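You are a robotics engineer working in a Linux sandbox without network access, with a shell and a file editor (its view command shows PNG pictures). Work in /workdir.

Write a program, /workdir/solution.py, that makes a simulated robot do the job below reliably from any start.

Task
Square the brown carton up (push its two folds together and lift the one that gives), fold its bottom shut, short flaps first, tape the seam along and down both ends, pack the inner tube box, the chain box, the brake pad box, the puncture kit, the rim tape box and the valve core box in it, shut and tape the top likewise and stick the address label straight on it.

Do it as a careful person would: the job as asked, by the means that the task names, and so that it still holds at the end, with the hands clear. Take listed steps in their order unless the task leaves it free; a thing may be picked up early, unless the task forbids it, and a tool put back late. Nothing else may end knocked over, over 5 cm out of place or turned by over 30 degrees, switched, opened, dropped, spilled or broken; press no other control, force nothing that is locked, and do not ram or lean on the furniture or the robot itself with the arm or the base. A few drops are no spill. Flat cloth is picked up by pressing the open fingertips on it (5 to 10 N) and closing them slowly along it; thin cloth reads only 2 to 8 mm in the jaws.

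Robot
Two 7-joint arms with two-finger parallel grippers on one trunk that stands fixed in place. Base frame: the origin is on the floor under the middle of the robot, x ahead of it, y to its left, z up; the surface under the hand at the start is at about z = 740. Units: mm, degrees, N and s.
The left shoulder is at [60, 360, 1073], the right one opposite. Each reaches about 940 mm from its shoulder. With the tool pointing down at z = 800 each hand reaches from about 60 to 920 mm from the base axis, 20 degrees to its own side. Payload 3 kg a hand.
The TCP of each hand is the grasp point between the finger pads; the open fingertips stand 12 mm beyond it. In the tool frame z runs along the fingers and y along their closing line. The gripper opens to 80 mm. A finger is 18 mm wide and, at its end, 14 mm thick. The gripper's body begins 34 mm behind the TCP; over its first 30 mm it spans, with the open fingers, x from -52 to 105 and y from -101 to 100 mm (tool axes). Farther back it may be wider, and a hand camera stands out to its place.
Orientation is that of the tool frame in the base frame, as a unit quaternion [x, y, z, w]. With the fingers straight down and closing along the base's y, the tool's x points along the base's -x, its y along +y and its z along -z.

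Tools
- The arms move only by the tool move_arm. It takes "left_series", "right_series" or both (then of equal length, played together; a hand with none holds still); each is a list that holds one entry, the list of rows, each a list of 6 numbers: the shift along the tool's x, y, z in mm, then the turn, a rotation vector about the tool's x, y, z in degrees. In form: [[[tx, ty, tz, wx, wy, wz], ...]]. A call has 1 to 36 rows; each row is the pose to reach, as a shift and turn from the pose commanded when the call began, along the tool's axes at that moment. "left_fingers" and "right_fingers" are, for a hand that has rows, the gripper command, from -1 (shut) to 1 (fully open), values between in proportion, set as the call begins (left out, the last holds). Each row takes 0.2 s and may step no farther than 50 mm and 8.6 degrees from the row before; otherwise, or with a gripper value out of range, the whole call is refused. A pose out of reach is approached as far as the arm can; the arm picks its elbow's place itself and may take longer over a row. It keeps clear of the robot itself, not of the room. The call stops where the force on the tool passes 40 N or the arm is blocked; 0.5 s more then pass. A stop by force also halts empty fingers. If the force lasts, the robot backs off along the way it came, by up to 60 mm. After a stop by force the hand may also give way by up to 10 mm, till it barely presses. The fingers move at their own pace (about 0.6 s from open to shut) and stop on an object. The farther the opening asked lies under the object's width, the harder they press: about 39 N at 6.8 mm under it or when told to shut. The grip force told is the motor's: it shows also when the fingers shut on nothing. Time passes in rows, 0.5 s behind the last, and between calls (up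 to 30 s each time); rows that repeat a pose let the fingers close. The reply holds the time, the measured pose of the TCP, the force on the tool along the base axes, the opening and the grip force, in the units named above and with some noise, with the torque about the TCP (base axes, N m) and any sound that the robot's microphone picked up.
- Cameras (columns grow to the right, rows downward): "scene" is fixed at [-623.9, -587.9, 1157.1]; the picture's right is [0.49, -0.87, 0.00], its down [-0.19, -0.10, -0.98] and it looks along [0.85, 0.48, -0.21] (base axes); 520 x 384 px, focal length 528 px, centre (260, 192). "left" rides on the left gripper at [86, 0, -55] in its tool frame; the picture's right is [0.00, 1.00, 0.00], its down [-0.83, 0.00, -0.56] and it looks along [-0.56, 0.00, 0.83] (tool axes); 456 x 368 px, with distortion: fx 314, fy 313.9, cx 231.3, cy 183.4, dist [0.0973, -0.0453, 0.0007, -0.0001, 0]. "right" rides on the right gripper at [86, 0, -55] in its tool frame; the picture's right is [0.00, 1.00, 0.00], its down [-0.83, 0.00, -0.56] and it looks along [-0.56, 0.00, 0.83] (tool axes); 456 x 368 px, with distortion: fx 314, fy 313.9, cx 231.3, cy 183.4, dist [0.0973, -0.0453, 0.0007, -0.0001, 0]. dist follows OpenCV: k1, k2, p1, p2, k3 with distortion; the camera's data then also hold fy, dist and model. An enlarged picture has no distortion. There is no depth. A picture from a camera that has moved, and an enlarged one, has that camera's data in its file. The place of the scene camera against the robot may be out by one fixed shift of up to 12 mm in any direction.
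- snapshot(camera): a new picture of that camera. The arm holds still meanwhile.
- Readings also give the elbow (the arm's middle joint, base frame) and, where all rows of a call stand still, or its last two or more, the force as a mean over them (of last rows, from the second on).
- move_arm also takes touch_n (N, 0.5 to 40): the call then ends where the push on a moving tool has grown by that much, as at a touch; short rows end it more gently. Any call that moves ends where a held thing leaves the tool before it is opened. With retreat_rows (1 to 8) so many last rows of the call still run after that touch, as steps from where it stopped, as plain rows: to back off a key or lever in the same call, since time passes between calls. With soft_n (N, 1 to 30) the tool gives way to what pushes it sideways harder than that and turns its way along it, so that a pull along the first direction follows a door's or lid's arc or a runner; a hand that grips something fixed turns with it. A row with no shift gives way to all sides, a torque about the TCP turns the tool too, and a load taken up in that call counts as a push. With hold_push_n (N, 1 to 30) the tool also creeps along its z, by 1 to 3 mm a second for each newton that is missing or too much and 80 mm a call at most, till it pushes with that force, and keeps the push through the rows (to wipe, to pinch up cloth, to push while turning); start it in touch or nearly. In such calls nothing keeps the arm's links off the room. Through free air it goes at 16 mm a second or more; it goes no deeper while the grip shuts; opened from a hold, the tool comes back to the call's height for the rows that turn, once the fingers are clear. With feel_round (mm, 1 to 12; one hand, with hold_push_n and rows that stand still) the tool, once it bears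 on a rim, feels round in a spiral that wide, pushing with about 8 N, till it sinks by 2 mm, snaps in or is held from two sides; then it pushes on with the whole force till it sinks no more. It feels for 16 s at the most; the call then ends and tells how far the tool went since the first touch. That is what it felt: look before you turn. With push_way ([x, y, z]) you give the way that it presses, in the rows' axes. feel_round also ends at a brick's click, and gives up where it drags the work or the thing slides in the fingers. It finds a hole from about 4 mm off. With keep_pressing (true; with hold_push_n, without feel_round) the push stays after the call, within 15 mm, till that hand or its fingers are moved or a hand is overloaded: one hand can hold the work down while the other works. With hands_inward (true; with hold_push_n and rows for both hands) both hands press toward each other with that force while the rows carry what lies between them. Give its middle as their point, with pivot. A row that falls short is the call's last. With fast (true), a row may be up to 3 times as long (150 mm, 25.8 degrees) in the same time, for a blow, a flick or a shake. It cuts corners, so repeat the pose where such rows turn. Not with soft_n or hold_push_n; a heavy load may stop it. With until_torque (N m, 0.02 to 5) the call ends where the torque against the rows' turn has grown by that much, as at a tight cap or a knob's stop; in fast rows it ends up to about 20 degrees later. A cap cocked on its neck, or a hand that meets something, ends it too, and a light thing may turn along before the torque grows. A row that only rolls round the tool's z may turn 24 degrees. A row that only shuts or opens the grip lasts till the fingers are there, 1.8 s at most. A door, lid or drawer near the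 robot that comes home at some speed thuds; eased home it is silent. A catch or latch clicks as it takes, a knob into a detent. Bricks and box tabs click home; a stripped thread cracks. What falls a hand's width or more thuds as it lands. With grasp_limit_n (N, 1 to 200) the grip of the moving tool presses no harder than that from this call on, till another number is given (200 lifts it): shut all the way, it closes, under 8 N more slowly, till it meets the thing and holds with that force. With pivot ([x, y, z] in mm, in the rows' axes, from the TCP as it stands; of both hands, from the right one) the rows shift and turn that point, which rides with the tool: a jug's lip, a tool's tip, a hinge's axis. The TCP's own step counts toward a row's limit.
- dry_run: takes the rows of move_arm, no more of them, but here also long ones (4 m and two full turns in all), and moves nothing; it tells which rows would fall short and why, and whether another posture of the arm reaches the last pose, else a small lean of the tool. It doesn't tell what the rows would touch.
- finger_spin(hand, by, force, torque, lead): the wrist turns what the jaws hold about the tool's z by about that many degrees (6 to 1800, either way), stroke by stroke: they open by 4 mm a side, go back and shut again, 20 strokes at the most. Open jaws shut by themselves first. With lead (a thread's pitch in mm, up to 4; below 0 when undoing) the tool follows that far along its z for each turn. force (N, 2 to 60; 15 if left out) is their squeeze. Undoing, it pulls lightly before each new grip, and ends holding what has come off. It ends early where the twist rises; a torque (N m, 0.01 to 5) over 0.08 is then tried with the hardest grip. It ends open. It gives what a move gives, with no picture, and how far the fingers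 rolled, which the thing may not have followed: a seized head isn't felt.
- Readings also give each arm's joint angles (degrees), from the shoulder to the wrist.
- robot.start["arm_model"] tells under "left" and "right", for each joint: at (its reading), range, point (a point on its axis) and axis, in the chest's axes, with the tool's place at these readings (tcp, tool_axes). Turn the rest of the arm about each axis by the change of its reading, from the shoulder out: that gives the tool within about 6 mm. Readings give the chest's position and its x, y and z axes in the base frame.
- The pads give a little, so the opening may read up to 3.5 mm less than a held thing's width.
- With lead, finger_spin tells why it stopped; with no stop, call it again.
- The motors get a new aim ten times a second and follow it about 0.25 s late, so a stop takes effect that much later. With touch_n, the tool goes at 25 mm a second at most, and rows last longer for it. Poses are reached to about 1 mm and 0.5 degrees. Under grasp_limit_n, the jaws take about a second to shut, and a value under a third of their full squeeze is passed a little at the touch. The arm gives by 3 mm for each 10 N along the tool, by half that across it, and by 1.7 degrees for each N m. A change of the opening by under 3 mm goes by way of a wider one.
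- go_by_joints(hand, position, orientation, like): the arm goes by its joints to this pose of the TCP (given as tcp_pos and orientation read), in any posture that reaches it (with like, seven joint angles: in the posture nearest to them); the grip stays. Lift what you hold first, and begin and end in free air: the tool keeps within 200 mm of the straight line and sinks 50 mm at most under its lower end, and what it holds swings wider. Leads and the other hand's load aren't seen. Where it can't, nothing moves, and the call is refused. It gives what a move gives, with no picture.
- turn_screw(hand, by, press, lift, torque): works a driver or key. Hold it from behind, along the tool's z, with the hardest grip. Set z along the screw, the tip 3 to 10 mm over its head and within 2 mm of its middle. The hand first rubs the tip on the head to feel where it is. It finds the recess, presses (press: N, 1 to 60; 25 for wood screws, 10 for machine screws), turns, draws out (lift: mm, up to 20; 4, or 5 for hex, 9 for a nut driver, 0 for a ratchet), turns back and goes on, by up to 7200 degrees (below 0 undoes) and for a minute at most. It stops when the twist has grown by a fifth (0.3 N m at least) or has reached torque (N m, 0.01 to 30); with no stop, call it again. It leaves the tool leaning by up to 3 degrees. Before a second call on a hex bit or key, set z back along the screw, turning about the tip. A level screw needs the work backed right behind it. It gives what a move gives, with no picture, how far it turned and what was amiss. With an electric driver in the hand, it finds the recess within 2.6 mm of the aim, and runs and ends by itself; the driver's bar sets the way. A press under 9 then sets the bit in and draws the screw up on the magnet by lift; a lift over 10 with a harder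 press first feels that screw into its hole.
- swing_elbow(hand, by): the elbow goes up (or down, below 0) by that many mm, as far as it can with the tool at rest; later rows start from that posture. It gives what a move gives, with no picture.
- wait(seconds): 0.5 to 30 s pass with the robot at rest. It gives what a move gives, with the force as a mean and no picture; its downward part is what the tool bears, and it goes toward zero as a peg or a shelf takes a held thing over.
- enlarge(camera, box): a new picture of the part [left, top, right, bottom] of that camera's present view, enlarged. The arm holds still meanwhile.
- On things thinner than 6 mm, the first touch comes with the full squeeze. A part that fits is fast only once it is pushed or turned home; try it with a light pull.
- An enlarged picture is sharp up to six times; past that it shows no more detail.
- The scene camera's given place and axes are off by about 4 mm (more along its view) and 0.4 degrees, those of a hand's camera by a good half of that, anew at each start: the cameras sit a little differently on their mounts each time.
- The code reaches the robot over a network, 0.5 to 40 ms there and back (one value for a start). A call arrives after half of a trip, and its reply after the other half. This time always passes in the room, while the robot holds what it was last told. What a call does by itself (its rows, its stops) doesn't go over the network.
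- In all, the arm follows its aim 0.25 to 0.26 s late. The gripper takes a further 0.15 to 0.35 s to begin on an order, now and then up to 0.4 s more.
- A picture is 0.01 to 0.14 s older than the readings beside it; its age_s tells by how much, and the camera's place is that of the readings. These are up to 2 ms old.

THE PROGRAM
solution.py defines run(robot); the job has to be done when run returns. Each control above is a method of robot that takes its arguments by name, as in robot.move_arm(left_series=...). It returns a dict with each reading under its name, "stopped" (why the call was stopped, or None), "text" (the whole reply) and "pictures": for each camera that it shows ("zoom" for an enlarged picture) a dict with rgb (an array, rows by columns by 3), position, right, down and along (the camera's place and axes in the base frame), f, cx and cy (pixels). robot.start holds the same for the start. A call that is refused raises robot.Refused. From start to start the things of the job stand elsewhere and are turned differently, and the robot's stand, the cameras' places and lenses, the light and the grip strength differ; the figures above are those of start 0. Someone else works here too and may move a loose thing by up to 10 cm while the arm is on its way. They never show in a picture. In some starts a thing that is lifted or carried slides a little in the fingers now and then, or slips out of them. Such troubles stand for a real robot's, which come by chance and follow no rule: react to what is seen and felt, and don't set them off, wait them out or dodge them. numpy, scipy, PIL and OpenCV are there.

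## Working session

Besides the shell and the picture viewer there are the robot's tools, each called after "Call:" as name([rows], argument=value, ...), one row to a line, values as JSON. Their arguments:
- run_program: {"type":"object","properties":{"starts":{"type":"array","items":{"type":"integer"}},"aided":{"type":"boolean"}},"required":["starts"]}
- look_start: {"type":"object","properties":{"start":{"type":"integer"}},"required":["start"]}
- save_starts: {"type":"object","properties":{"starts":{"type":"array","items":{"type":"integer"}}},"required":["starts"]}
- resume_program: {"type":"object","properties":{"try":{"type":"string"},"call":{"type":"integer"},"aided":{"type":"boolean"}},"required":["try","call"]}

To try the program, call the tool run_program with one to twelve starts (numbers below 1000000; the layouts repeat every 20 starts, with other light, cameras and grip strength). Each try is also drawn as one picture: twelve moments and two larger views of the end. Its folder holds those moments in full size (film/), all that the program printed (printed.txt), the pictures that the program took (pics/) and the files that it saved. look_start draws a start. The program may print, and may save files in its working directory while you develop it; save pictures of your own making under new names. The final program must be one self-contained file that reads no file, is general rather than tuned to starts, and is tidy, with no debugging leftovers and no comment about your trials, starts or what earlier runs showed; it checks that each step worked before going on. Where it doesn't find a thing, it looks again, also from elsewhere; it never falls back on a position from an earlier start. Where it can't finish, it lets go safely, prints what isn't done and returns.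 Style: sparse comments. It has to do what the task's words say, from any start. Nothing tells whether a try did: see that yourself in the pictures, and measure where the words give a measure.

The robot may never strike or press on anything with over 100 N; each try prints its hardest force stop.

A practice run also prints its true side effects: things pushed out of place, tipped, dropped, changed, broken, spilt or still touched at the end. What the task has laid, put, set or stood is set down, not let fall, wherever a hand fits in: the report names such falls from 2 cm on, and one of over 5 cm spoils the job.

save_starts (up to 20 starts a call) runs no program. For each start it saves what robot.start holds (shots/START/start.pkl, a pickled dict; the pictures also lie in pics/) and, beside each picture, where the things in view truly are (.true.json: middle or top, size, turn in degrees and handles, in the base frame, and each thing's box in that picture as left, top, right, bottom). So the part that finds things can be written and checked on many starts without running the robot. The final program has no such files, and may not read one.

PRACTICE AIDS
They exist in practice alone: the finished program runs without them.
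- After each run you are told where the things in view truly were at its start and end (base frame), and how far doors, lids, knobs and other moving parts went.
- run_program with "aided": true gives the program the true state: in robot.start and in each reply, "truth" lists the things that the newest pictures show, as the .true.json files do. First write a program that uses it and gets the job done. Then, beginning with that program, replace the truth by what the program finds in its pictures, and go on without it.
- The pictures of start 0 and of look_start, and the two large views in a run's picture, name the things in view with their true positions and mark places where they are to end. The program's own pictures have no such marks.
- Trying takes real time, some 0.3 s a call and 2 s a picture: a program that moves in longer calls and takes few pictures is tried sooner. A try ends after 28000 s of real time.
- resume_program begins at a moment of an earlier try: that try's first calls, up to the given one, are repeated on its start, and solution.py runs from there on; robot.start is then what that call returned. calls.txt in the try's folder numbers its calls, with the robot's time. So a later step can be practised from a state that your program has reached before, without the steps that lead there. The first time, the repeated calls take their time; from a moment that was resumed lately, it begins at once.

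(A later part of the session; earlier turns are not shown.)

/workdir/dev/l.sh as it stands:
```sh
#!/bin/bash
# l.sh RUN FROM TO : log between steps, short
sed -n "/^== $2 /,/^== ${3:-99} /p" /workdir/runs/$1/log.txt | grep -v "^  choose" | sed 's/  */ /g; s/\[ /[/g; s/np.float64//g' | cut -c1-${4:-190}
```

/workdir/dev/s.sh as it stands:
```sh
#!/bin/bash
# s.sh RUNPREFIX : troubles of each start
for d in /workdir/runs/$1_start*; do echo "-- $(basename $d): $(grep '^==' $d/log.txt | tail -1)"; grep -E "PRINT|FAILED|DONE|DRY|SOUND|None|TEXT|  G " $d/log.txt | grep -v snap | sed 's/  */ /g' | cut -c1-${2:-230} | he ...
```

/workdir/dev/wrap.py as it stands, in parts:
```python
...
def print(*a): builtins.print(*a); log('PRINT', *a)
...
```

Call:
run_program(starts=[60,62,64,65,56,59,57,58], aided=true)

```text
start 60: the program ran to its end; ended at 827 s after 458 calls; force stops 0; side effects: none; picture: runs/074_start60/film.png
truly, at the start (base frame, mm): inner tube box middle [421.0, 313.0, 761.0], turned 8.0 degrees; brown carton inside top [345.0, 141.0, 818.0], turned -82.0 degrees; chain box middle [358.0, 434.0, 754.0], turned 53.0 degrees; brake pad box middle [566.0, 285.0, 755.0], turned 120.0 degrees; puncture kit middle [524.0, 440.0, 751.0], turned -152.0 degrees; rim tape box middle [671.0, 271.0, 752.0], turned 128.0 degrees; valve core box middle [679.0, 371.0, 752.0], turned 153.0 degrees; address label middle [441.0, -360.0, 815.0], turned -85.0 degrees; brown carton back top flap middle [499.0, 12.0, 751.0], turned to 0.0 degrees (shut 90.0, open 0.0); brown carton back wall middle [411.0, -1.0, 751.0], turned to 178.0 degrees (shut 90.0, open 0.0); brown carton front top flap middle [477.0, 160.0, 742.0], turned to 0.0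 degrees (shut 90.0, open 0.0); brown carton left top flap middle [468.0, 195.0, 748.0], turned to 0.0 degrees (shut 90.0, open 0.0); brown carton left wall middle [384.0, 182.0, 748.0], turned to 2.0 degrees (shut 90.0, open 0.0); sprocket spacer middle [603.0, 555.0, 755.0], turned -90.0 degrees; brown carton back bottom flap middle [323.0, -14.0, 751.0], turned to 0.0 degrees (shut 90.0, open 0.0); brown carton front bottom flap middle [302.0, 135.0, 742.0], turned to 0.0 degrees (shut 90.0, open 0.0)
truly, at the end (base frame, mm): brown carton middle [515.0, 103.0, 792.0], turned -161.0 degrees; address label middle [508.0, 146.0, 845.0], turned -72.0 degrees; brown carton front top flap middle [503.0, 139.0, 843.0], turned to 90.2 degrees (shut 90.0, open 0.0); brown carton back top flap middle [479.0, 212.0, 843.0], turned to 90.2 degrees (shut 90.0, open 0.0); brown carton left top flap middle [561.0, 199.0, 839.0], turned to 89.9 degrees (shut 90.0, open 0.0); brown carton right top flap middle [421.0, 152.0, 839.0], turned to 89.9 degrees (shut 90.0, open 0.0); brown carton back wall middle [467.0, 249.0, 792.0], turned to 90.0 degrees (shut 90.0, open 0.0); brown carton left wall middle [597.0, 211.0, 792.0], turned to 90.0 degrees (shut 90.0, open 0.0); brown carton right wall middle [385.0, 140.0, 792.0], turned to 90.0 degrees (shut 90.0, open 0.0); red tape gun middle [491.0, -212.0, 769.0], turned -2.0 degrees; sprocket spacer middle [603.0, 555.0, 755.0], turned -90.0 degrees
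truly, parts that move: brown carton back top flap turns from 90 (shut) to 0 (open) degrees: 0 at the start, -118.8 to 90.3 on the way, 90.2 at the end; brown carton back wall turns from 90 (shut) to 0 (open) degrees: 178 at the start, 45.9 to 178 on the way, 90 at the end; brown carton front top flap turns from 90 (shut) to 0 (open) degrees: 0 at the start, -116 to 90.6 on the way, 90.2 at the end; brown carton left top flap turns from 90 (shut) to 0 (open) degrees: 0 at the start, -122.7 to 132.6 on the way, 89.9 at the end; brown carton left wall turns from 90 (shut) to 0 (open) degrees: 2 at the start, 2 to 134.1 on the way, 90 at the end; brown carton back bottom flap turns from 90 (shut) to 0 (open) degrees: 0 at the start, 0 to 90.3 on the way, 90 at the end; brown carton front bottom flap turns from 90 (shut) to 0 (open) degrees: 0 at the start, 0 to 90.3 on the way, 90 at the end; brown carton left bottom flap turns from 90 (shut) to 0 (open) degrees: 0 at the start, 0 to 163.1 on the way, 89.7 at the end

start 62: the program ran to its end; ended at 800 s after 453 calls; force stops 4, the hardest at 44 N; side effects: none; picture: runs/074_start62/film.png
truly, at the start (base frame, mm): brown carton middle [423.0, 100.0, 742.0], turned -90.0 degrees; inner tube box middle [420.0, 412.0, 761.0], turned 117.0 degrees; brown carton inside top [378.0, 100.0, 818.0], turned -90.0 degrees; chain box middle [314.0, 415.0, 754.0], turned 84.0 degrees; brake pad box middle [600.0, 31.0, 755.0], turned -131.0 degrees; puncture kit middle [638.0, 167.0, 751.0], turned -103.0 degrees; rim tape box middle [671.0, 353.0, 752.0], turned 76.0 degrees; valve core box middle [512.0, 381.0, 752.0], turned -127.0 degrees; address label middle [423.0, -410.0, 815.0],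 turned -90.0 degrees; brown carton back wall middle [423.0, -50.0, 751.0], turned to 178.0 degrees (shut 90.0, open 0.0); brown carton back bottom flap middle [334.0, -50.0, 751.0], turned to 0.0 degrees (shut 90.0, open 0.0); brown carton right bottom flap middle [338.0, -85.0, 744.0], turned to -0.0 degrees (shut 90.0, open 0.0); brown carton back top flap middle [512.0, -50.0, 751.0], turned to 0.0 degrees (shut 90.0, open 0.0); brown carton left wall middle [423.0, 135.0, 748.0], turned to 2.0 degrees (shut 90.0, open 0.0); sprocket spacer middle [553.0, 505.0, 755.0], turned -90.0 degrees; brown carton left bottom flap middle [338.0, 135.0, 748.0], turned to 0.0 degrees (shut 90.0, open 0.0)
truly, at the end (base frame, mm): brown carton middle [490.0, 38.0, 792.0], turned -164.0 degrees; address label middle [423.0, -410.0, 815.0], turned -90.0 degrees; brown carton back top flap middle [453.0, 148.0, 843.0], turned to 90.3 degrees (shut 90.0, open 0.0); brown carton front top flap middle [479.0, 75.0, 843.0], turned to 90.2 degrees (shut 90.0, open 0.0); brown carton left top flap middle [537.0, 131.0, 839.0], turned to 90.0 degrees (shut 90.0, open 0.0); brown carton right top flap middle [395.0, 92.0, 839.0], turned to 90.0 degrees (shut 90.0, open 0.0); brown carton back wall middle [443.0, 185.0, 792.0], turned to 91.6 degrees (shut 90.0, open 0.0); brown carton left wall middle [574.0, 143.0, 792.0], turned to 88.4 degrees (shut 90.0, open 0.0); brown carton right wall middle [359.0, 80.0, 792.0], turned to 88.4 degrees (shut 90.0, open 0.0); brown carton back bottom flap middle [453.0, 148.0, 742.0], turned to 90.0 degrees (shut 90.0, open 0.0); red tape gun middle [443.0, -309.0, 769.0], turned 5.0 degrees; leaflet middle [787.0, 25.0, 873.0], turned -90.0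 degrees; sprocket spacer middle [553.0, 505.0, 755.0], turned -90.0 degrees; sprocket spacer middle [628.0, 505.0, 755.0], turned -90.0 degrees
truly, parts that move: brown carton back wall turns from 90 (shut) to 0 (open) degrees: 178 at the start, 46.2 to 178 on the way, 91.6 at the end; brown carton back bottom flap turns from 90 (shut) to 0 (open) degrees: 0 at the start, -0.6 to 90.3 on the way, 90 at the end; brown carton right bottom flap turns from 90 (shut) to 0 (open) degrees: -0 at the start, -0 to 164.4 on the way, 89.7 at the end; brown carton back top flap turns from 90 (shut) to 0 (open) degrees: 0 at the start, -117.7 to 90.3 on the way, 90.3 at the end; brown carton left wall turns from 90 (shut) to 0 (open) degrees: 2 at the start, 2 to 133.8 on the way, 88.4 at the end; brown carton left bottom flap turns from 90 (shut) to 0 (open) degrees: 0 at the start, 0 to 165.7 on the way, 89.7 at the end; brown carton right wall turns from 90 (shut) to 0 (open) degrees: 2 at the start, 2 to 90.3 on the way, 88.4 at the end; brown carton left top flap turns from 90 (shut) to 0 (open) degrees: 0 at the start, -123.2 to 130.6 on the way, 90 at the end
tape the top: stopped (right hand): the held thing left the tool; the commanded pose is now the measured one
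tape the top: stopped in row 2 (right hand): the force on the tool passed its limit at 44 N (the readings are from after the stop); the commanded pose is now the measured one
tape the top: stopped in row 1 (right hand): the force on the tool passed its limit at 40 N (the readings are from after the stop); the commanded pose is now the measured one
tape the top: stopped in row 2 (right hand): the force on the tool passed its limit at 40 N (the readings are from after the stop); the commanded pose is now the measured one
tape the top: stopped in row 2 (right hand): the force on the tool passed its limit at 42 N (the readings are from after the stop); the commanded pose is now the measured one

start 64: the program ran to its end; ended at 101 s after 58 calls; force stops 0; side effects: none; picture: runs/074_start64/film.png
truly, at the start (base frame, mm): brown carton middle [404.0, 204.0, 742.0], turned -82.0 degrees; inner tube box middle [377.0, 395.0, 761.0], turned 9.0 degrees; brown carton inside top [360.0, 198.0, 818.0], turned -82.0 degrees; chain box middle [406.0, 530.0, 754.0], turned -107.0 degrees; brake pad box middle [512.0, 382.0, 755.0], turned 7.0 degrees; puncture kit middle [612.0, 189.0, 751.0], turned 119.0 degrees; rim tape box middle [594.0, 298.0, 752.0], turned -118.0 degrees; valve core box middle [692.0, 466.0, 752.0], turned -10.0 degrees; address label middle [488.0, -325.0, 815.0], turned -84.0 degrees; brown carton back top flap middle [512.0, 67.0, 751.0], turned to 0.0 degrees (shut 90.0, open 0.0); brown carton back wall middle [424.0, 56.0, 751.0], turned to 178.0 degrees (shut 90.0, open 0.0); brown carton right wall middle [429.0, 21.0, 744.0], turned to 2.0 degrees (shut 90.0, open 0.0); brown carton back bottom flap middle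 [336.0, 44.0, 751.0], turned to 0.0 degrees (shut 90.0, open 0.0); brown carton front top flap middle [492.0, 216.0, 742.0], turned to 0.0 degrees (shut 90.0, open 0.0); brown carton right bottom flap middle [345.0, 10.0, 744.0], turned to -0.0 degrees (shut 90.0, open 0.0); brown carton left top flap middle [484.0, 250.0, 748.0], turned to 0.0 degrees (shut 90.0, open 0.0)
truly, at the end (base frame, mm): brown carton middle [404.0, 204.0, 742.0], turned -82.0 degrees; inner tube box middle [377.0, 395.0, 761.0], turned 9.0 degrees; brown carton inside top [360.0, 198.0, 818.0], turned -82.0 degrees; chain box middle [406.0, 530.0, 754.0], turned -107.0 degrees; brake pad box middle [512.0, 382.0, 755.0], turned 7.0 degrees; puncture kit middle [612.0, 189.0, 751.0], turned 119.0 degrees; rim tape box middle [594.0, 298.0, 752.0], turned -118.0 degrees; valve core box middle [692.0, 466.0, 752.0], turned -10.0 degrees; address label middle [488.0, -325.0, 815.0], turned -84.0 degrees; brown carton right wall middle [429.0, 21.0, 744.0], turned to 2.0 degrees (shut 90.0, open 0.0); brown carton back wall middle [424.0, 56.0, 751.0], turned to 178.0 degrees (shut 90.0, open 0.0); brown carton left wall middle [400.0, 239.0, 748.0], turned to 2.0 degrees (shut 90.0, open 0.0); brown carton right bottom flap middle [345.0, 10.0, 744.0], turned to -0.0 degrees (shut 90.0, open 0.0); brown carton back bottom flap middle [336.0, 44.0, 751.0], turned to 0.0 degrees (shut 90.0, open 0.0); brown carton left bottom flap middle [316.0, 228.0, 748.0], turned to 0.0 degrees (shut 90.0, open 0.0); brown carton back top flap middle [512.0, 67.0, 751.0], turned to 0.0 degrees (shut 90.0, open 0.0)
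truly, parts that move: brown carton back top flap turns from 90 (shut) to 0 (open) degrees: 0 at the start, 0 to 0 on the way, 0 at the end; brown carton back wall turns from 90 (shut) to 0 (open) degrees: 178 at the start, 178 to 178 on the way, 178 at the end; brown carton right wall turns from 90 (shut) to 0 (open) degrees: 2 at the start, 2 to 2 on the way, 2 at the end; brown carton back bottom flap turns from 90 (shut) to 0 (open) degrees: 0 at the start, 0 to 0 on the way, 0 at the end; brown carton front top flap turns from 90 (shut) to 0 (open) degrees: 0 at the start, 0 to 0 on the way, 0 at the end; brown carton right bottom flap turns from 90 (shut) to 0 (open) degrees: -0 at the start, -0 to -0 on the way, -0 at the end; brown carton left top flap turns from 90 (shut) to 0 (open) degrees: 0 at the start, 0 to 0 on the way, 0 at the end; brown carton left wall turns from 90 (shut) to 0 (open) degrees: 2 at the start, 2 to 2 on the way, 2 at the end
square the carton: the flat carton has been moved
square the carton: the flat carton has been moved
square the carton: the flat carton has been moved
square the carton: the flat carton has been moved
square the carton: the flat carton has been moved

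start 65: the program ran to its end; ended at 453 s after 286 calls; force stops 3, the hardest at 40 N; side effects: none; picture: runs/074_start65/film.png
truly, at the start (base frame, mm): inner tube box middle [412.0, 304.0, 761.0], turned 0.0 degrees; brown carton inside top [623.0, 91.0, 818.0], turned 175.0 degrees; chain box middle [429.0, 430.0, 754.0], turned -27.0 degrees; brake pad box middle [334.0, 416.0, 755.0], turned -89.0 degrees; puncture kit middle [533.0, 291.0, 751.0], turned -79.0 degrees; rim tape box middle [613.0, 366.0, 752.0], turned -67.0 degrees; valve core box middle [750.0, 275.0, 752.0], turned 67.0 degrees; address label middle [434.0, -405.0, 815.0], turned -102.0 degrees; brown carton back top flap middle [463.0, -30.0, 751.0], turned to 0.0 degrees (shut 90.0, open 0.0); red tape gun middle [490.0, -250.0, 769.0], turned 1.0 degrees; brown carton front top flap middle [612.0, -42.0, 742.0], turned to 0.0 degrees (shut 90.0, open 0.0); brown carton left top flap middle [647.0, -41.0, 748.0], turned to 0.0 degrees (shut 90.0, open 0.0); brown carton right top flap middle [428.0, -23.0, 744.0], turned to -0.0 degrees (shut 90.0, open 0.0); brown carton back wall middle [470.0, 59.0, 751.0], turned to 178.0 degrees (shut 90.0, open 0.0); sprocket spacer middle [603.0, 505.0, 755.0], turned -90.0 degrees; brown carton left wall middle [654.0, 43.0, 748.0], turned to 2.0 degrees (shut 90.0, open 0.0)
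truly, at the end (base frame, mm): brown carton middle [460.0, 181.0, 866.0], turned -156.0 degrees; inner tube box middle [412.0, 304.0, 761.0], turned 0.0 degrees; chain box middle [429.0, 430.0, 754.0], turned -27.0 degrees; brake pad box middle [334.0, 416.0, 755.0], turned -89.0 degrees; puncture kit middle [533.0, 291.0, 751.0], turned -79.0 degrees; rim tape box middle [613.0, 366.0, 752.0], turned -67.0 degrees; valve core box middle [750.0, 275.0, 752.0], turned 67.0 degrees; address label middle [434.0, -405.0, 815.0], turned -102.0 degrees; brown carton front bottom flap middle [471.0, 156.0, 944.0], turned to 44.6 degrees (shut 90.0, open 0.0); brown carton back bottom flap middle [511.0, 64.0, 945.0], turned to 43.0 degrees (shut 90.0, open 0.0); brown carton left bottom flap middle [558.0, 141.0, 915.0], turned to 86.9 degrees (shut 90.0, open 0.0); brown carton right bottom flap middle [424.0, 80.0, 913.0], turned to 89.8 degrees (shut 90.0, open 0.0); brown carton back wall middle [522.0, 40.0, 866.0], turned to 90.5 degrees (shut 90.0, open 0.0); brown carton left wall middle [593.0, 156.0, 866.0], turned to 89.5 degrees (shut 90.0, open 0.0); brown carton right wall middle [389.0, 65.0, 866.0], turned to 89.5 degrees (shut 90.0, open 0.0); brown carton front top flap middle [460.0, 180.0, 778.0], turned to 1.3 degrees (shut 90.0, open 0.0)
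truly, parts that move: brown carton back top flap turns from 90 (shut) to 0 (open) degrees: 0 at the start, 0 to 0.2 on the way, 0.2 at the end; brown carton front top flap turns from 90 (shut) to 0 (open) degrees: 0 at the start, 0 to 1.7 on the way, 1.3 at the end; brown carton left top flap turns from 90 (shut) to 0 (open) degrees: 0 at the start, 0 to 0 on the way, 0 at the end; brown carton right top flap turns from 90 (shut) to 0 (open) degrees: -0 at the start, -0 to -0 on the way, 0 at the end; brown carton back wall turns from 90 (shut) to 0 (open) degrees: 178 at the start, 45 to 178 on the way, 90.5 at the end; brown carton left wall turns from 90 (shut) to 0 (open) degrees: 2 at the start, 2 to 135 on the way, 89.5 at the end; brown carton back bottom flap turns from 90 (shut) to 0 (open) degrees: 0 at the start, 0 to 85.1 on the way, 43 at the end; brown carton right bottom flap turns from 90 (shut) to 0 (open) degrees: -0 at the start, -0 to 168.6 on the way, 89.8 at the end
tape the bottom: stopped in row 9 (right hand): the held thing left the tool; the commanded pose is now the measured one
tape the bottom: stopped in row 18 (right hand): the held thing left the tool; the commanded pose is now the measured one
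tape the bottom: stopped in row 6 (right hand): the force on the tool passed its limit at 40 N (the readings are from after the stop); the commanded pose is now the measured one
tape the bottom: stopped in row 6 (right hand): the force on the tool passed its limit at 40 N (the readings are from after the stop); the commanded pose is now the measured one
tape the bottom: stopped in row 6 (right hand): the force on the tool passed its limit at 40 N (the readings are from after the stop); the commanded pose is now the measured one

start 56: the program ran to its end; ended at 798 s after 439 calls; force stops 0; side effects: none; picture: runs/074_start56/film.png
truly, at the start (base frame, mm): brown carton middle [614.0, 18.0, 742.0], turned -92.0 degrees; inner tube box middle [579.0, 225.0, 761.0], turned 163.0 degrees; brown carton inside top [570.0, 20.0, 818.0], turned -92.0 degrees; chain box middle [540.0, 366.0, 754.0], turned -18.0 degrees; brake pad box middle [724.0, 203.0, 755.0], turned -64.0 degrees; puncture kit middle [638.0, 343.0, 751.0], turned 93.0 degrees; rim tape box middle [803.0, 113.0, 752.0], turned -85.0 degrees; valve core box middle [830.0, 219.0, 752.0], turned 37.0 degrees; address label middle [647.0, -467.0, 815.0], turned -96.0 degrees; brown carton back top flap middle [697.0, -135.0, 751.0], turned to 0.0 degrees (shut 90.0, open 0.0); brown carton back wall middle [609.0, -132.0, 751.0], turned to 178.0 degrees (shut 90.0, open 0.0); red tape gun middle [664.0, -303.0, 769.0], turned -5.0 degrees; brown carton back bottom flap middle [520.0, -128.0, 751.0], turned to 0.0 degrees (shut 90.0, open 0.0); brown carton front top flap middle [703.0, 15.0, 742.0], turned to 0.0 degrees (shut 90.0, open 0.0); brown carton left top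 flap middle [701.0, 50.0, 748.0], turned to 0.0 degrees (shut 90.0, open 0.0); brown carton left wall middle [616.0, 53.0, 748.0], turned to 2.0 degrees (shut 90.0, open 0.0)
truly, at the end (base frame, mm): brown carton middle [611.0, -72.0, 792.0], turned -163.0 degrees; address label middle [605.0, -27.0, 845.0], turned -73.0 degrees; brown carton front top flap middle [600.0, -35.0, 843.0], turned to 90.2 degrees (shut 90.0, open 0.0); brown carton back top flap middle [575.0, 38.0, 843.0], turned to 90.2 degrees (shut 90.0, open 0.0); brown carton right top flap middle [517.0, -19.0, 839.0], turned to 89.9 degrees (shut 90.0, open 0.0); brown carton left top flap middle [658.0, 22.0, 839.0], turned to 89.9 degrees (shut 90.0, open 0.0); brown carton back wall middle [564.0, 75.0, 792.0], turned to 91.1 degrees (shut 90.0, open 0.0); brown carton right wall middle [480.0, -31.0, 792.0], turned to 88.9 degrees (shut 90.0, open 0.0); brown carton left wall middle [695.0, 34.0, 792.0], turned to 88.9 degrees (shut 90.0, open 0.0); red tape gun middle [669.0, -301.0, 769.0], turned -4.0 degrees
truly, parts that move: brown carton back top flap turns from 90 (shut) to 0 (open) degrees: 0 at the start, -114 to 90.3 on the way, 90.2 at the end; brown carton back wall turns from 90 (shut) to 0 (open) degrees: 178 at the start, 45.8 to 178 on the way, 91.1 at the end; brown carton back bottom flap turns from 90 (shut) to 0 (open) degrees: 0 at the start, 0 to 90.1 on the way, 90 at the end; brown carton front top flap turns from 90 (shut) to 0 (open) degrees: 0 at the start, -119.2 to 90.4 on the way, 90.2 at the end; brown carton left top flap turns from 90 (shut) to 0 (open) degrees: 0 at the start, -129.4 to 137.9 on the way, 89.9 at the end; brown carton left wall turns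 from 90 (shut) to 0 (open) degrees: 2 at the start, 2 to 134.2 on the way, 88.9 at the end; brown carton right bottom flap turns from 90 (shut) to 0 (open) degrees: -0 at the start, -0 to 166.2 on the way, 89.7 at the end; brown carton right wall turns from 90 (shut) to 0 (open) degrees: 2 at the start, 2 to 90.4 on the way, 88.9 at the end

start 59: the program ran to its end; ended at 824 s after 457 calls; force stops 0; side effects: none; picture: runs/074_start59/film.png
truly, at the start (base frame, mm): brown carton middle [468.0, -6.0, 742.0], turned -74.0 degrees; inner tube box middle [367.0, 181.0, 761.0], turned -21.0 degrees; brown carton inside top [425.0, -18.0, 818.0], turned -74.0 degrees; chain box middle [392.0, 328.0, 754.0], turned -167.0 degrees; brake pad box middle [490.0, 229.0, 755.0], turned -118.0 degrees; puncture kit middle [651.0, 139.0, 751.0], turned 78.0 degrees; rim tape box middle [646.0, 29.0, 752.0], turned 59.0 degrees; valve core box middle [618.0, 270.0, 752.0], turned -134.0 degrees; address label middle [500.0, -518.0, 815.0], turned -85.0 degrees; brown carton back top flap middle [594.0, -126.0, 751.0], turned to 0.0 degrees (shut 90.0, open 0.0); sprocket spacer middle [603.0, 405.0, 755.0], turned -90.0 degrees; red tape gun middle [497.0, -330.0, 769.0], turned -9.0 degrees; leaflet middle [864.0, -90.0, 873.0], turned -97.0 degrees; brown carton back wall middle [509.0, -150.0, 751.0], turned to 178.0 degrees (shut 90.0, open 0.0); sprocket spacer middle [678.0, 405.0, 755.0], turned -90.0 degrees; twelve-tooth sprocket middle [613.0, 490.0, 756.0], turned -90.0 degrees
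truly, at the end (base frame, mm): brown carton middle [512.0, -32.0, 792.0], turned -163.0 degrees; address label middle [506.0, 11.0, 845.0], turned -72.0 degrees; brown carton front top flap middle [501.0, 4.0, 843.0], turned to 90.2 degrees (shut 90.0, open 0.0); brown carton back top flap middle [477.0, 78.0, 843.0], turned to 90.1 degrees (shut 90.0, open 0.0); brown carton right top flap middle [418.0, 20.0, 839.0], turned to 89.9 degrees (shut 90.0, open 0.0); brown carton left top flap middle [560.0, 63.0, 839.0], turned to 89.9 degrees (shut 90.0, open 0.0); brown carton back wall middle [466.0, 114.0, 792.0], turned to 90.7 degrees (shut 90.0, open 0.0); brown carton right wall middle [382.0, 8.0, 792.0], turned to 89.3 degrees (shut 90.0, open 0.0); brown carton left wall middle [596.0, 74.0, 792.0], turned to 89.3 degrees (shut 90.0, open 0.0); red tape gun middle [500.0, -326.0, 769.0], turned -10.0 degrees; sprocket spacer middle [603.0, 405.0, 755.0], turned -90.0 degrees; sprocket spacer middle [678.0, 405.0, 755.0], turned -90.0 degrees
truly, parts that move: brown carton back top flap turns from 90 (shut) to 0 (open) degrees: 0 at the start, -118.1 to 90.3 on the way, 90.1 at the end; brown carton back wall turns from 90 (shut) to 0 (open) degrees: 178 at the start, 46 to 178 on the way, 90.7 at the end; brown carton right bottom flap turns from 90 (shut) to 0 (open) degrees: -0 at the start, -0 to 162 on the way, 89.7 at the end; brown carton back bottom flap turns from 90 (shut) to 0 (open) degrees: 0 at the start, 0 to 90.3 on the way, 90 at the end; brown carton left top flap turns from 90 (shut) to 0 (open) degrees: 0 at the start, -127.2 to 133.2 on the way, 89.9 at the end; brown carton front top flap turns from 90 (shut) to 0 (open) degrees: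 0 at the start, -114.9 to 90.4 on the way, 90.2 at the end; brown carton left wall turns from 90 (shut) to 0 (open) degrees: 2 at the start, 2 to 134 on the way, 89.3 at the end; brown carton left bottom flap turns from 90 (shut) to 0 (open) degrees: 0 at the start, 0 to 164.2 on the way, 89.7 at the end
square the carton: the fingers do not bear on the two folds

start 57: the program ran to its end; ended at 798 s after 441 calls; force stops 0; side effects: none; picture: runs/074_start57/film.png
truly, at the start (base frame, mm): brown carton middle [494.0, 114.0, 742.0], turned -94.0 degrees; inner tube box middle [506.0, 411.0, 761.0], turned 74.0 degrees; brown carton inside top [449.0, 117.0, 818.0], turned -94.0 degrees; chain box middle [378.0, 412.0, 754.0], turned -131.0 degrees; brake pad box middle [405.0, 294.0, 755.0], turned -66.0 degrees; puncture kit middle [636.0, 324.0, 751.0], turned 147.0 degrees; rim tape box middle [701.0, 116.0, 752.0], turned -53.0 degrees; valve core box middle [729.0, 320.0, 752.0], turned -17.0 degrees; address label middle [509.0, -414.0, 815.0], turned -75.0 degrees; brown carton back top flap middle [573.0, -41.0, 751.0], turned to 0.0 degrees (shut 90.0, open 0.0); leaflet middle [888.0, 77.0, 873.0], turned -85.0 degrees; brown carton front top flap middle [582.0, 108.0, 742.0], turned to 0.0 degrees (shut 90.0, open 0.0); brown carton left top flap middle [581.0, 144.0, 748.0], turned to 0.0 degrees (shut 90.0, open 0.0); brown carton back wall middle [484.0, -36.0, 751.0], turned to 178.0 degrees (shut 90.0, open 0.0); red tape gun middle [539.0, -227.0, 769.0], turned 7.0 degrees; brown carton left wall middle [496.0, 149.0, 748.0], turned to 2.0 degrees (shut 90.0, open 0.0)
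truly, at the end (base frame, mm): brown carton middle [513.0, 59.0, 792.0], turned -162.0 degrees; address label middle [503.0, 103.0, 845.0], turned -73.0 degrees; brown carton front top flap middle [502.0, 95.0, 843.0], turned to 90.3 degrees (shut 90.0, open 0.0); brown carton back top flap middle [478.0, 169.0, 843.0], turned to 90.2 degrees (shut 90.0, open 0.0); brown carton right top flap middle [419.0, 110.0, 839.0], turned to 89.9 degrees (shut 90.0, open 0.0); brown carton left top flap middle [560.0, 154.0, 839.0], turned to 89.9 degrees (shut 90.0, open 0.0); brown carton back wall middle [466.0, 205.0, 792.0], turned to 90.4 degrees (shut 90.0, open 0.0); brown carton right wall middle [383.0, 99.0, 792.0], turned to 89.6 degrees (shut 90.0, open 0.0); brown carton left wall middle [596.0, 166.0, 792.0], turned to 89.6 degrees (shut 90.0, open 0.0); red tape gun middle [544.0, -209.0, 769.0], turned 2.0 degrees; sprocket spacer middle [603.0, 505.0, 755.0], turned -90.0 degrees; sprocket spacer middle [678.0, 505.0, 755.0], turned -90.0 degrees
truly, parts that move: brown carton back top flap turns from 90 (shut) to 0 (open) degrees: 0 at the start, -118.3 to 90.3 on the way, 90.2 at the end; brown carton front top flap turns from 90 (shut) to 0 (open) degrees: 0 at the start, -118 to 90.6 on the way, 90.3 at the end; brown carton left top flap turns from 90 (shut) to 0 (open) degrees: 0 at the start, -122.4 to 134.4 on the way, 89.9 at the end; brown carton back wall turns from 90 (shut) to 0 (open) degrees: 178 at the start, 46.2 to 178 on the way, 90.4 at the end; brown carton left wall turns from 90 (shut) to 0 (open) degrees: 2 at the start, 2 to 133.8 on the way, 89.6 at the end; brown carton left bottom flap turns from 90 (shut) to 0 (open) degrees: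 0 at the start, 0 to 164.3 on the way, 89.7 at the end; brown carton front bottom flap turns from 90 (shut) to 0 (open) degrees: 0 at the start, 0 to 90.3 on the way, 90 at the end; brown carton right top flap turns from 90 (shut) to 0 (open) degrees: -0 at the start, -124.9 to 132.3 on the way, 89.9 at the end

start 58: the program ran to its end; ended at 823 s after 454 calls; force stops 0; side effects: none; picture: runs/074_start58/film.png
truly, at the start (base frame, mm): brown carton middle [606.0, 203.0, 742.0], turned -79.0 degrees; inner tube box middle [784.0, 270.0, 761.0], turned -107.0 degrees; brown carton inside top [562.0, 195.0, 818.0], turned -79.0 degrees; chain box middle [499.0, 507.0, 754.0], turned -104.0 degrees; brake pad box middle [577.0, 379.0, 755.0], turned 142.0 degrees; puncture kit middle [727.0, 404.0, 751.0], turned -47.0 degrees; rim tape box middle [829.0, 399.0, 752.0], turned -122.0 degrees; valve core box middle [726.0, 484.0, 752.0], turned -177.0 degrees; address label middle [505.0, -300.0, 815.0], turned -91.0 degrees; brown carton back bottom flap middle [547.0, 39.0, 751.0], turned to 0.0 degrees (shut 90.0, open 0.0); sprocket spacer middle [703.0, 605.0, 755.0], turned -90.0 degrees; brown carton right bottom flap middle [558.0, 5.0, 744.0], turned to -0.0 degrees (shut 90.0, open 0.0); brown carton left bottom flap middle [516.0, 221.0, 748.0], turned to 0.0 degrees (shut 90.0, open 0.0); brown carton front bottom flap middle [519.0, 186.0, 742.0], turned to 0.0 degrees (shut 90.0, open 0.0); brown carton left wall middle [599.0, 237.0, 748.0], turned to 2.0 degrees (shut 90.0, open 0.0); twelve-tooth sprocket middle [713.0, 690.0, 756.0], turned -90.0 degrees
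truly, at the end (base frame, mm): brown carton middle [547.0, 61.0, 792.0], turned -162.0 degrees; address label middle [534.0, 102.0, 845.0], turned -73.0 degrees; brown carton back top flap middle [511.0, 170.0, 843.0], turned to 90.1 degrees (shut 90.0, open 0.0); brown carton front top flap middle [535.0, 97.0, 843.0], turned to 90.1 degrees (shut 90.0, open 0.0); brown carton left top flap middle [593.0, 156.0, 839.0], turned to 89.8 degrees (shut 90.0, open 0.0); brown carton right top flap middle [453.0, 111.0, 839.0], turned to 89.8 degrees (shut 90.0, open 0.0); brown carton back wall middle [499.0, 207.0, 792.0], turned to 90.1 degrees (shut 90.0, open 0.0); brown carton left wall middle [629.0, 168.0, 792.0], turned to 89.9 degrees (shut 90.0, open 0.0); brown carton right wall middle [416.0, 99.0, 792.0], turned to 89.9 degrees (shut 90.0, open 0.0); red tape gun middle [630.0, -158.0, 769.0], turned -4.0 degrees; label feeder middle [531.0, -300.0, 777.0], turned -91.0 degrees
truly, parts that move: brown carton back bottom flap turns from 90 (shut) to 0 (open) degrees: 0 at the start, 0 to 90.2 on the way, 90 at the end; brown carton right bottom flap turns from 90 (shut) to 0 (open) degrees: -0 at the start, -0 to 169.7 on the way, 89.7 at the end; brown carton left bottom flap turns from 90 (shut) to 0 (open) degrees: 0 at the start, 0 to 162.6 on the way, 89.7 at the end; brown carton front bottom flap turns from 90 (shut) to 0 (open) degrees: 0 at the start, 0 to 90.4 on the way, 90 at the end; brown carton left wall turns from 90 (shut) to 0 (open) degrees: 2 at the start, 2 to 134.8 on the way, 89.9 at the end; brown carton left top flap turns from 90 (shut) to 0 (open) degrees: 0 at the start, -130.5 to 133.9 on the way, 89.8 at the end; brown carton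 front top flap turns from 90 (shut) to 0 (open) degrees: 0 at the start, -113.4 to 90.6 on the way, 90.1 at the end; brown carton back wall turns from 90 (shut) to 0 (open) degrees: 178 at the start, 45.2 to 178 on the way, 90.1 at the end
```

```bash
cd /workdir; dev/s.sh 074 170; grep -h tape_contrast runs/074*/log.txt | awk '{printf "%s ", $3}'; for d in runs/074_start*; do echo -n "$(basename $d): "; grep -E '^  R .*SNAP|^== (6|19) ' $d/log.txt | awk '{ if ($1=="R") printf "%s %s %s; ", $3,$4,$6; else printf " |%s| ", $2}'; echo; done
```

```text
-- 074_start56: == 21 press the label down (call 421, 772s)
 G droop 0.5 89 grip 36.8 [ 59. -0.7 -18.9]
 G droop 0.4 90 grip 36.8 [ 59.4 -0.6 -19.7]
DONE 436 796.9
-- 074_start57: == 21 press the label down (call 423, 770s)
 G droop 0.2 90 grip 22.1 [ 59.3 3.7 -19. ]
 201 find_box puncture kit None 0.1s
 G droop 0.4 90 grip 22.1 [ 59.5 4. -19.2]
DONE 438 796.7
-- 074_start58: == 21 press the label down (call 436, 794s)
 G droop 3.9 92 grip 20.1 [ 56.9 -2.8 -15.7]
 G droop 3.5 91 grip 20.1 [ 55.8 -4.5 -14.2]
DONE 451 821.5
-- 074_start59: == 21 press the label down (call 438, 798s)
PRINT square the carton: the fingers do not bear on the two folds
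 G droop 1.5 90 grip 24.1 [ 60. 0.5 -20. ]
 G droop 0.8 90 grip 24.4 [ 59. -0. -18.8]
DONE 453 823.2
-- 074_start60: == 21 press the label down (call 440, 798s)
 G droop 1.9 91 grip 21.2 [ 59.3 -3.8 -19. ]
 G droop 1.7 91 grip 21.2 [ 60.2 -3.3 -20.1]
DONE 455 825.8
-- 074_start62: == 19 tape the top (call 316, 607s)
 G droop -0.7 87 grip 29.7 [ 54. -4.6 -11.7]
 G droop -0.2 87 grip 30.4 [ 53.8 -4.4 -11.7]
 393 SOUND ['heard: thud']
PRINT tape the top: stopped (right hand): the held thing left the tool; the commanded pose is now the measured one
PRINT tape the top: stopped in row 2 (right hand): the force on the tool passed its limit at 44 N (the readings are from after the stop); the commanded pose is now the me
PRINT tape the top: stopped in row 1 (right hand): the force on the tool passed its limit at 40 N (the readings are from after the stop); the commanded pose is now the me
PRINT tape the top: stopped in row 2 (right hand): the force on the tool passed its limit at 40 N (the readings are from after the stop); the commanded pose is now the me
PRINT tape the top: stopped in row 2 (right hand): the force on the tool passed its limit at 42 N (the readings are from after the stop); the commanded pose is now the me
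FAILED Failed('stopped in row 2 (right hand): the force on the tool passed its limit at 42 N (the readings are from after the stop); the commanded pose is now the measure
-- 074_start64: == 1 square the carton (call 10, 11s)
PRINT square the carton: the flat carton has been moved
PRINT square the carton: the flat carton has been moved
PRINT square the carton: the flat carton has been moved
PRINT square the carton: the flat carton has been moved
PRINT square the carton: the flat carton has been moved
FAILED Failed('the flat carton has been moved') [('attempt', 1826), ('attempt', 1820), ('square', 1435)]
-- 074_start65: == 6 tape the bottom (call 82, 170s)
PRINT tape the bottom: stopped in row 9 (right hand): the held thing left the tool; the commanded pose is now the measured one
PRINT tape the bottom: stopped in row 18 (right hand): the held thing left the tool; the commanded pose is now the measured one
 135 find_gun None 0.2s
 142 find_gun None 0.2s
 144 find_gun None 0.2s
 157 find_gun None 0.3s
 159 find_gun None 0.2s
PRINT tape the bottom: stopped in row 6 (right hand): the force on the tool passed its limit at 40 N (the readings are from after the stop); the commanded pose is now the
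 181 find_gun None 0.2s
 183 find_gun None 0.2s
 196 find_gun None 0.3s
 198 find_gun None 0.2s
 211 find_gun None 0.3s
 213 find_gun None 0.3s
 226 find_gun None 0.2s
 228 find_gun None 0.2s
PRINT tape the bottom: stopped in row 6 (right hand): the force on the tool passed its limit at 40 N (the readings are from after the stop); the commanded pose is now the
 249 find_gun None 0.2s
 251 find_gun None 0.2s
 264 find_gun None 0.2s
 266 find_gun None 0.3s
PRINT tape the bottom: stopped in row 6 (right hand): the force on the tool passed its limit at 40 N (the readings are from after the stop); the commanded pose is now the
FAILED Failed('stopped in row 6 (right hand): the force on the tool passed its limit at 40 N (the readings are from after the stop); the commanded pose is now the measure
0.25 0.27 0.31 0.37 0.41 0.42 0.24 0.28 0.32 0.33 0.22 0.33 0.34 0.33 074_start56:  |6| -121,-55 t40 F-5.9,2.4;  |19| -124,-46 t56 F-4.7,0.7; -123,-53 t40 F-4.8,1.7; 
074_start57:  |6| -165,83 t20 F-0.0,0.8;  |19| -116,-46 t56 F-4.4,1.2; -114,-53 t44 F-2.7,-0.4; 
074_start58:  |6| -117,-57 t44 F-3.4,2.0;  |19| -124,-48 t56 F-4.6,1.5; -121,-55 t44 F-4.5,2.1; 
074_start59:  |6| -118,-56 t40 F-6.0,5.1;  |19| -118,-48 t56 F-3.4,1.2; -116,-55 t44 F-2.0,-0.4; 
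074_start60:  |6| -121,-55 t44 F-3.4,0.5;  |19| -124,-47 t56 F-5.1,2.2; -122,-54 t44 F-3.4,1.0; 
074_start62:  |6| -125,-54 t40 F-5.1,2.3;  |19| -123,-44 t56 F-4.0,-0.0; -121,-51 t40 F-5.2,2.6; 
074_start64: 
074_start65:  |6| 
```

```bash
cd /workdir; dev/l.sh 074_start64 1 2 200 | head -14; dev/l.sh 074_start65 6 7 210 | grep -v PRINT | head -60; ls runs/074_start64 | head -30 | tr '\n' ' '
```

```text
== 1 square the carton (call 10, 11s)
 11 move 22s l [416 292 1034] F[0.5 0. 1.1] g80 [2, -31, 8, 154, 7, 56, -85] r [417 -37 1036] F[0.4 -0.8 0.3] g80 [44, -10, -2, 135, 2, 53, -49] 
 13 find_flat [411.1 206.3 7.3] err [7.1 2.3] -0.7 0.4s
 plan [455. 60.7 -1.7] cost 2.7 1.2s
 14 move 30s l [372 309 882] F[1.3 0.2 -0.1] g40 [1, -17, 10, 171, 7, 26, -78] r [413 -5 891] F[0.2 -0.2 -0.2] g80 [44, 8, 0, 141, 16, 26, 23] 
 15 move 31s l [373 309 815] F[0.2 0.2 0.5] g40 r [413 -6 828] F[-0.7 0.5 0.4] g80 
 hover [-13.2 -3.3 -0.2] share 0.69
PRINT square the carton: the flat carton has been moved
 18 move 33s r [415 -8 910] F[0.3 -0.1 0.2] g80 
 19 move 35s l [372 308 909] F[0.8 -0.1 -0.4] g40 
 20 move 39s l [421 297 1036] F[0.1 0.4 0.8] g80 [1, -30, 8, 154, 7, 56, -85] r [420 -33 1036] F[-0.5 0.3 -0.2] g80 [46, -9, -4, 134, 1, 53, -49] 
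 22 find_flat [411.3 206.2 7.3] err [7.3 2.2] -0.7 0.4s
 plan [455.2 60.6 -1.7] cost 2.8 1.2s
 23 move 46s l [372 308 882] F[0. 0. 0.1] g40 [0, -17, 12, 171, 9, 26, -80] r [412 -6 890] F[0.5 -1.4 0.3] g80 [46, 8, -2, 141, 16, 27, 23] 
== 6 tape the bottom (call 82, 170s)
 83 move 173s l [532 232 1135] F[-0.3 -0.7 0.1] g80 
 84 move 177s r [464 -266 1047] F[-0.5 -0.3 -0.2] g50 [27, -23, -8, 147, -25, 56, 32] 
 85 move 178s r [463 -265 881] F[0.5 -0.7 0. ] g50 
 86 find_gun [630.5 -297.3 1.3] err [0.4 0.6] 0.3 0.3s
 87 move 179s r [462 -268 881] F[0.4 0.4 0.7] g50 
 88 find_gun [630.4 -297.7 1.2] err [0.4 0.3] 0.2 0.2s
 89 move 181s r [453 -269 817] F[-0.3 -0.1 0.1] g50 
 90 move 184s r [453 -271 772] F[-0.4 -0.4 -0.2] g50 
 91 move 185s r [453 -271 772] F[0. 0.6 0.3] g30 
 92 move 186s r [465 -271 772] F[-1. 1.3 0.1] g30 
 93 move 188s r [466 -270 774] F[0. 1.3 4.7] g26 
 95 move 190s l [532 232 1135] F[-0.1 -0.4 -1.5] g80 [3, -13, 11, 124, 4, 69, -78] r [491 -270 841] F[-0.5 0.1 -0.8] g0 [13, 14, 2, 136, -17, 48, 24] stopped in row 9 (right hand): the held thing left the tool;
 96 move 193s r [495 -265 1060] F[0.2 -0.3 -0.9] g0 [13, -7, 4, 126, -11, 78, 16] 
 97 move 194s l [532 233 1157] F[-0.2 0. -0.3] g80 
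 98 move 198s l [532 231 1142] F[0.3 0.4 0. ] g80 [3, -13, 11, 122, 5, 70, -78] r [530 -98 1145] F[0.3 0.4 0.3] g80 [22, -5, 6, 113, 2, 71, -62] 
 100 find_carton [531.6 66.9 20. 2.9 89. 88.6 45.2 42. ] err [2.9 -0.0] 1.0 | C[508.0, 140.0, 866.0] y-161.0 t90 bbf=43 bw=91.8 fbf=44.7 ftf=1.7 lbf=88.1 lw=88.2 rbf=89.9 rw=88.2 0.7s
 plan [490. 110. 24.] cost 2.1 1.8s
 101 move 204s l [667 115 1035] F[1.1 -0.7 -0.6] g80 [6, 29, 17, 83, 2, 80, -139] r [397 19 1033] F[-0.5 0. -0.6] g80 [22, -11, 28, 140, -4, 37, 33] 
 102 move 205s l [667 117 908] F[0.4 -0.6 -0.4] g80 r [398 20 906] F[0.3 0.2 -0.3] g80 
 103 move 207s l [650 111 910] F[4.5 2.4 0.3] g80 r [415 26 906] F[-4.3 -1.6 0.8] g80 
 104 move 208s l [650 112 910] F[9.7 4.1 -0.8] g80 r [415 26 906] F[-9.2 -4.2 1. ] g80 
 105 move 209s l [649 113 911] F[11.8 5.6 -0.2] g80 r [415 26 906] F[-13.2 -5.5 2.4] g80 
 106 move 211s l [605 163 918] F[14.1 6.1 -0.5] g80 r [377 60 913] F[-12.8 -6.1 -0.6] g80 
 107 move 212s l [605 163 918] F[12.7 5.6 -1.3] g80 r [377 60 913] F[-12.8 -6.6 -0.9] g80 
 108 move 213s l [605 164 912] F[14.1 7. 0.1] g80 r [377 61 906] F[-13.1 -5.5 0.9] g80 
 109 move 214s l [623 170 909] F[-0.7 1. -1.3] g80 r [358 51 908] F[0. -0.5 0.3] g80 
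 110 move 217s l [491 275 1145] F[-0.1 0.3 -1.2] g80 [-4, -22, 13, 130, 7, 71, -85] r [492 -54 1146] F[-0.3 0.3 0.3] g80 [25, -6, 10, 115, 3, 71, -57] 
 112 find_carton [491.3 110.5 24.7 1.3 89. 88.6 45.1 42.3] err [1.0 0.4] 0.7 | C[460.0, 181.0, 866.0] y-156.0 t90 bbf=43 bw=90.5 fbf=44.6 lbf=86.9 lw=89.5 rbf=89.8 rw=89.5 0.8s
 113 move 219s l [491 275 1135] F[-0.2 0.2 0.2] g80 
 114 move 223s r [483 -270 1047] F[-0.8 0.3 -0.6] g50 [6, -20, 11, 145, -18, 52, 25] 
 115 move 224s r [482 -270 880] F[-0.3 0.1 0.2] g50 
 116 find_gun [640.1 -302.5 1.4] err [0.9 1.1] 0.4 0.2s
 117 move 225s r [472 -274 881] F[0.2 -0.2 -0.5] g50 
 118 find_gun [639.4 -303.3 1.2] err [0.5 0.8] 0.2 0.2s
 119 move 226s r [461 -272 817] F[-1.3 0. 0.6] g50 
 120 move 229s r [461 -272 772] F[0.3 -0.1 0. ] g50 
 121 move 230s r [461 -272 772] F[-0.5 -0.3 0.5] g30 
 122 move 231s r [473 -273 772] F[-0.6 0.4 -1.4] g30 
 123 move 233s r [474 -272 774] F[0.1 1.8 4.5] g25 
 125 move 237s l [490 275 1136] F[-0.2 0.8 0.9] g80 [-4, -22, 13, 132, 7, 70, -85] r [514 -273 963] F[0.3 1.4 1.2] g0 [-6, 19, 22, 110, -13, 93, 12] stopped in row 18 (right hand): the held thing left the tool;
 126 move 239s r [527 -266 1060] F[-0.2 0.8 -0.2] g0 
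 127 move 240s l [491 276 1154] F[-0.6 0.5 -1. ] g80 
 128 move 244s l [492 276 1145] F[0.5 0. -0.3] g80 [-4, -22, 13, 130, 7, 71, -85] r [491 -57 1143] F[0.2 -0.1 0.1] g79 [2, -8, 31, 116, 6, 70, -59] 
 129 go_b 245s r [491 -54 1144] F[0.2 0.2 0.4] g79 [33, -6, 2, 115, 2, 70, -56] 
 131 find_carton [491.4 110.4 24.6 1.4 89. 88.6 45.3 42.6] err [0.9 0.6] 0.6 | C[460.0, 181.0, 866.0] y-156.0 t90 bbf=43 btf=0.2 bw=90.5 fbf=44.6 lbf=86.9 lw=89.5 rbf=89.8 rw=89.5 0.5s
 plan [490. 110. 24.] cost 1.6 1.7s
 132 move 249s l [491 275 1135] F[-0.9 0.1 0.1] g80 
 133 move 252s r [467 -272 1048] F[0. -0.5 -0.2] g50 [13, -23, 5, 148, -19, 54, 26] 
 134 move 254s r [466 -271 883] F[-0.3 0.3 0.6] g50 
 135 find_gun None 0.2s
 136 move 256s r [468 -276 1069] F[0.5 0.3 -0.4] g79 
 137 find_gun [714.8 -302.2 21.8] err [25. 0.3] 9.8 0.2s
 138 move 258s r [545 -333 1039] F[0.4 -0.6 -0.2] g49 
 139 move 259s r [546 -332 1071] F[0.3 -0.2 0. ] g49 
 140 go_b 261s r [546 -334 1071] F[-0.2 1.2 -0.7] g49 [-26, -17, 29, 138, 5, 47, -22] 
 141 move 263s r [545 -334 881] F[-0.5 -0.4 -0.2] g49 
 142 find_gun None 0.2s
 143 move 265s r [548 -336 1068] F[0.1 -0.5 0.2] g79 
 144 find_gun None 0.2s
calls.txt ck00.pkl ck01.pkl end_left.png end_right.png end_scene.png film film.png log.txt pics printed.txt solution.py v010_flat.pkl v010_flat.png v013_flat.pkl v013_flat.png v017_hover.pkl v017_hover.png v022_flat.pkl v022_flat.png v026_hover.pkl v026_hover.png v031_flat.pkl v031_flat.png v035_hover.pkl v035_hover.png v040_flat.pkl v040_flat.png v044_hover.pkl v044_hover.png 
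```

```bash
cd /workdir; python3 - <<'E'
import cv2,numpy as np,glob
r='runs/074_start65/'
print(sorted(glob.glob(r+'v1[3-6]*gun.png')), sorted(glob.glob('runs/074_start62/v[34][09]*gun.png')))
ims=[cv2.imread(r+f)[:,:456] for f in ('v135_gun.png','v137_gun.png','v144_gun.png')]+[cv2.resize(cv2.imread(r+'end_scene.png'),(456,368))]
r='runs/074_start62/'
fs=sorted(glob.glob(r+'v4*gun.png'))[:2]
ims2=[cv2.imread(f)[:,:456] for f in fs]+[cv2.resize(cv2.imread(r+'end_scene.png'),(456,368)),cv2.imread(r+'end_right.png')]
while len(ims2)<4: ims2.append(ims2[0]*0)
cv2.imwrite('tmp/m.png',np.vstack([np.hstack(ims),np.hstack(ims2)]))
E
dev/l.sh 074_start62 19 20 230 | grep -v "PRINT\|^ R " | awk '$1>=388' | head -34
```

```text
['runs/074_start65/v135_gun.png', 'runs/074_start65/v137_gun.png', 'runs/074_start65/v142_gun.png', 'runs/074_start65/v144_gun.png', 'runs/074_start65/v157_gun.png', 'runs/074_start65/v159_gun.png'] ['runs/074_start62/v408_gun.png']
== 19 tape the top (call 316, 607s)
 G droop -0.2 87 grip 30.4 [53.8 -4.4 -11.7]
 388 move 710s r [284 56 1091] F[0.5 0.1 -4.2] g22 T[1 -3 20] [5, -25, 37, 156, 112, 77, 26] 
 389 move 710s l [468 182 931] F[-0.2 0.3 -0.9] g50 
 390 move 713s l [470 275 1137] F[-0.6 0.4 1.4] g50 
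 391 move 721s r [421 -281 898] F[-0.2 -0.2 -4.2] g22 T[6 18 -10] [-41, -23, 65, 164, 7, 25, 16] 
 392 move 722s r [420 -282 820] F[1. 0.5 -3.7] g22 T[6 22 -6] 
 393 move 724s r [421 -282 1005] F[-0.3 -0.9 -0.3] g23 T[1 4 -1] 
 393 SOUND ['heard: thud']
 394 go_b 726s l [469 273 1137] F[1. -1.2 0.8] g50 [8, -26, 3, 135, 4, 70, -81] r [419 -280 1013] F[0. -2.5 -0.8] g0 [-18, -37, 39, 159, 7, 47, 10] stopped (right hand): the held thing left the tool; the commanded pose is now the 
 395 move 726s r [416 -274 1034] F[-0.4 0. -0.7] g0 
 396 move 727s l [469 275 1157] F[0.1 0.5 0.2] g50 
 397 move 731s l [469 276 1105] F[0.3 0.4 0. ] g80 [8, -24, 3, 139, 3, 66, -81] r [470 -54 1106] F[0.5 0.4 -0.6] g80 [4, -10, 31, 123, 7, 65, -59] 
 398 go_b 733s r [469 -55 1107] F[0.1 -0.6 0.8] g80 [36, -8, 0, 123, 2, 64, -54] 
 400 find_carton [469.6 110.4 16.8 -0.7 90. 90. 98.5 96.9] err [-1.3 -1.5] 0.8 | C[490.0, 38.0, 792.0] y-164.0 t90 btf=90.3 bw=91.6 ftf=90.2 ltf=90 lw=88.4 rtf=90 rw=88.4 0.9s
 401 move 737s l [600 182 1062] F[-0.5 0.6 0.2] g80 [15, 4, 3, 114, 1, 62, -134] r [340 40 1062] F[-0.4 -0.1 0.6] g80 [36, -11, 18, 132, 3, 57, 24] 
 403 tape_contrast 0.33
 404 move 740s l [469 276 1136] F[-0.4 0. -0.3] g80 [8, -26, 2, 135, 3, 70, -81] 
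 405 move 741s l [470 276 1136] F[0.2 -0.3 -0.2] g80 
 406 move 744s r [419 -278 972] F[0. -0.3 -0.4] g50 [13, -24, 6, 160, -22, 43, 33] 
 407 move 745s r [419 -278 881] F[-0.4 1. 0.8] g50 
 408 find_gun [583.4 -345.9 4.5] err [-2.9 -0. ] -0.5 0.2s
 409 move 747s r [413 -326 971] F[0.3 0.2 0.1] g50 
 410 move 748s r [414 -325 881] F[-0.7 0.7 -1. ] g50 
 411 find_gun [583.2 -347.4 4.6] err [-3.2 -1.9] -0.4 0.3s
 412 move 750s l [470 276 1136] F[0.4 -0.9 0. ] g80 [8, -25, 2, 135, 3, 70, -81] r [405 -328 822] F[0.1 -1.7 0.6] g50 [-7, 3, 8, 162, -70, 17, 64] stopped in row 2 (right hand): the force on the tool passed its limit at 44 N (the 
 413 move 750s l [470 276 1136] F[0. 0.1 -0.9] g80 [8, -25, 2, 135, 3, 70, -81] r [405 -327 821] F[0. -1. 2.] g51 [-6, 3, 8, 162, -70, 17, 64] stopped in row 1 (right hand): the force on the tool passed its limit at 40 N (the read
 414 move 753s r [403 -320 986] F[0.6 0.1 0.1] g54 
 415 move 754s l [469 277 1157] F[-0.4 -0.3 0.7] g80 
 416 move 757s l [471 275 1106] F[0.5 0.2 -0.2] g80 [9, -24, 2, 138, 3, 65, -81] r [468 -56 1106] F[0.3 0.4 0.5] g80 [39, -9, -2, 123, 1, 64, -55] 
 418 find_carton [469.5 110.6 16.7 -0.6 90. 90. 105.6 103.6] err [-1.3 -1.3] 0.7 | C[490.0, 38.0, 792.0] y-164.0 t90 btf=90.3 bw=91.6 ftf=90.2 ltf=90 lw=88.4 rtf=90 rw=88.4 0.9s
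 419 move 761s l [598 182 1063] F[-0.8 -0.4 -0.3] g80 [16, 4, 2, 114, 1, 63, -134] r [342 40 1060] F[-0.2 0.1 0. ] g80 [39, -10, 16, 132, 2, 56, 25] 
 421 tape_contrast 0.34
 422 move 764s l [469 275 1135] F[0.3 -0.3 -0.7] g80 [9, -25, 2, 135, 3, 70, -80] 
```

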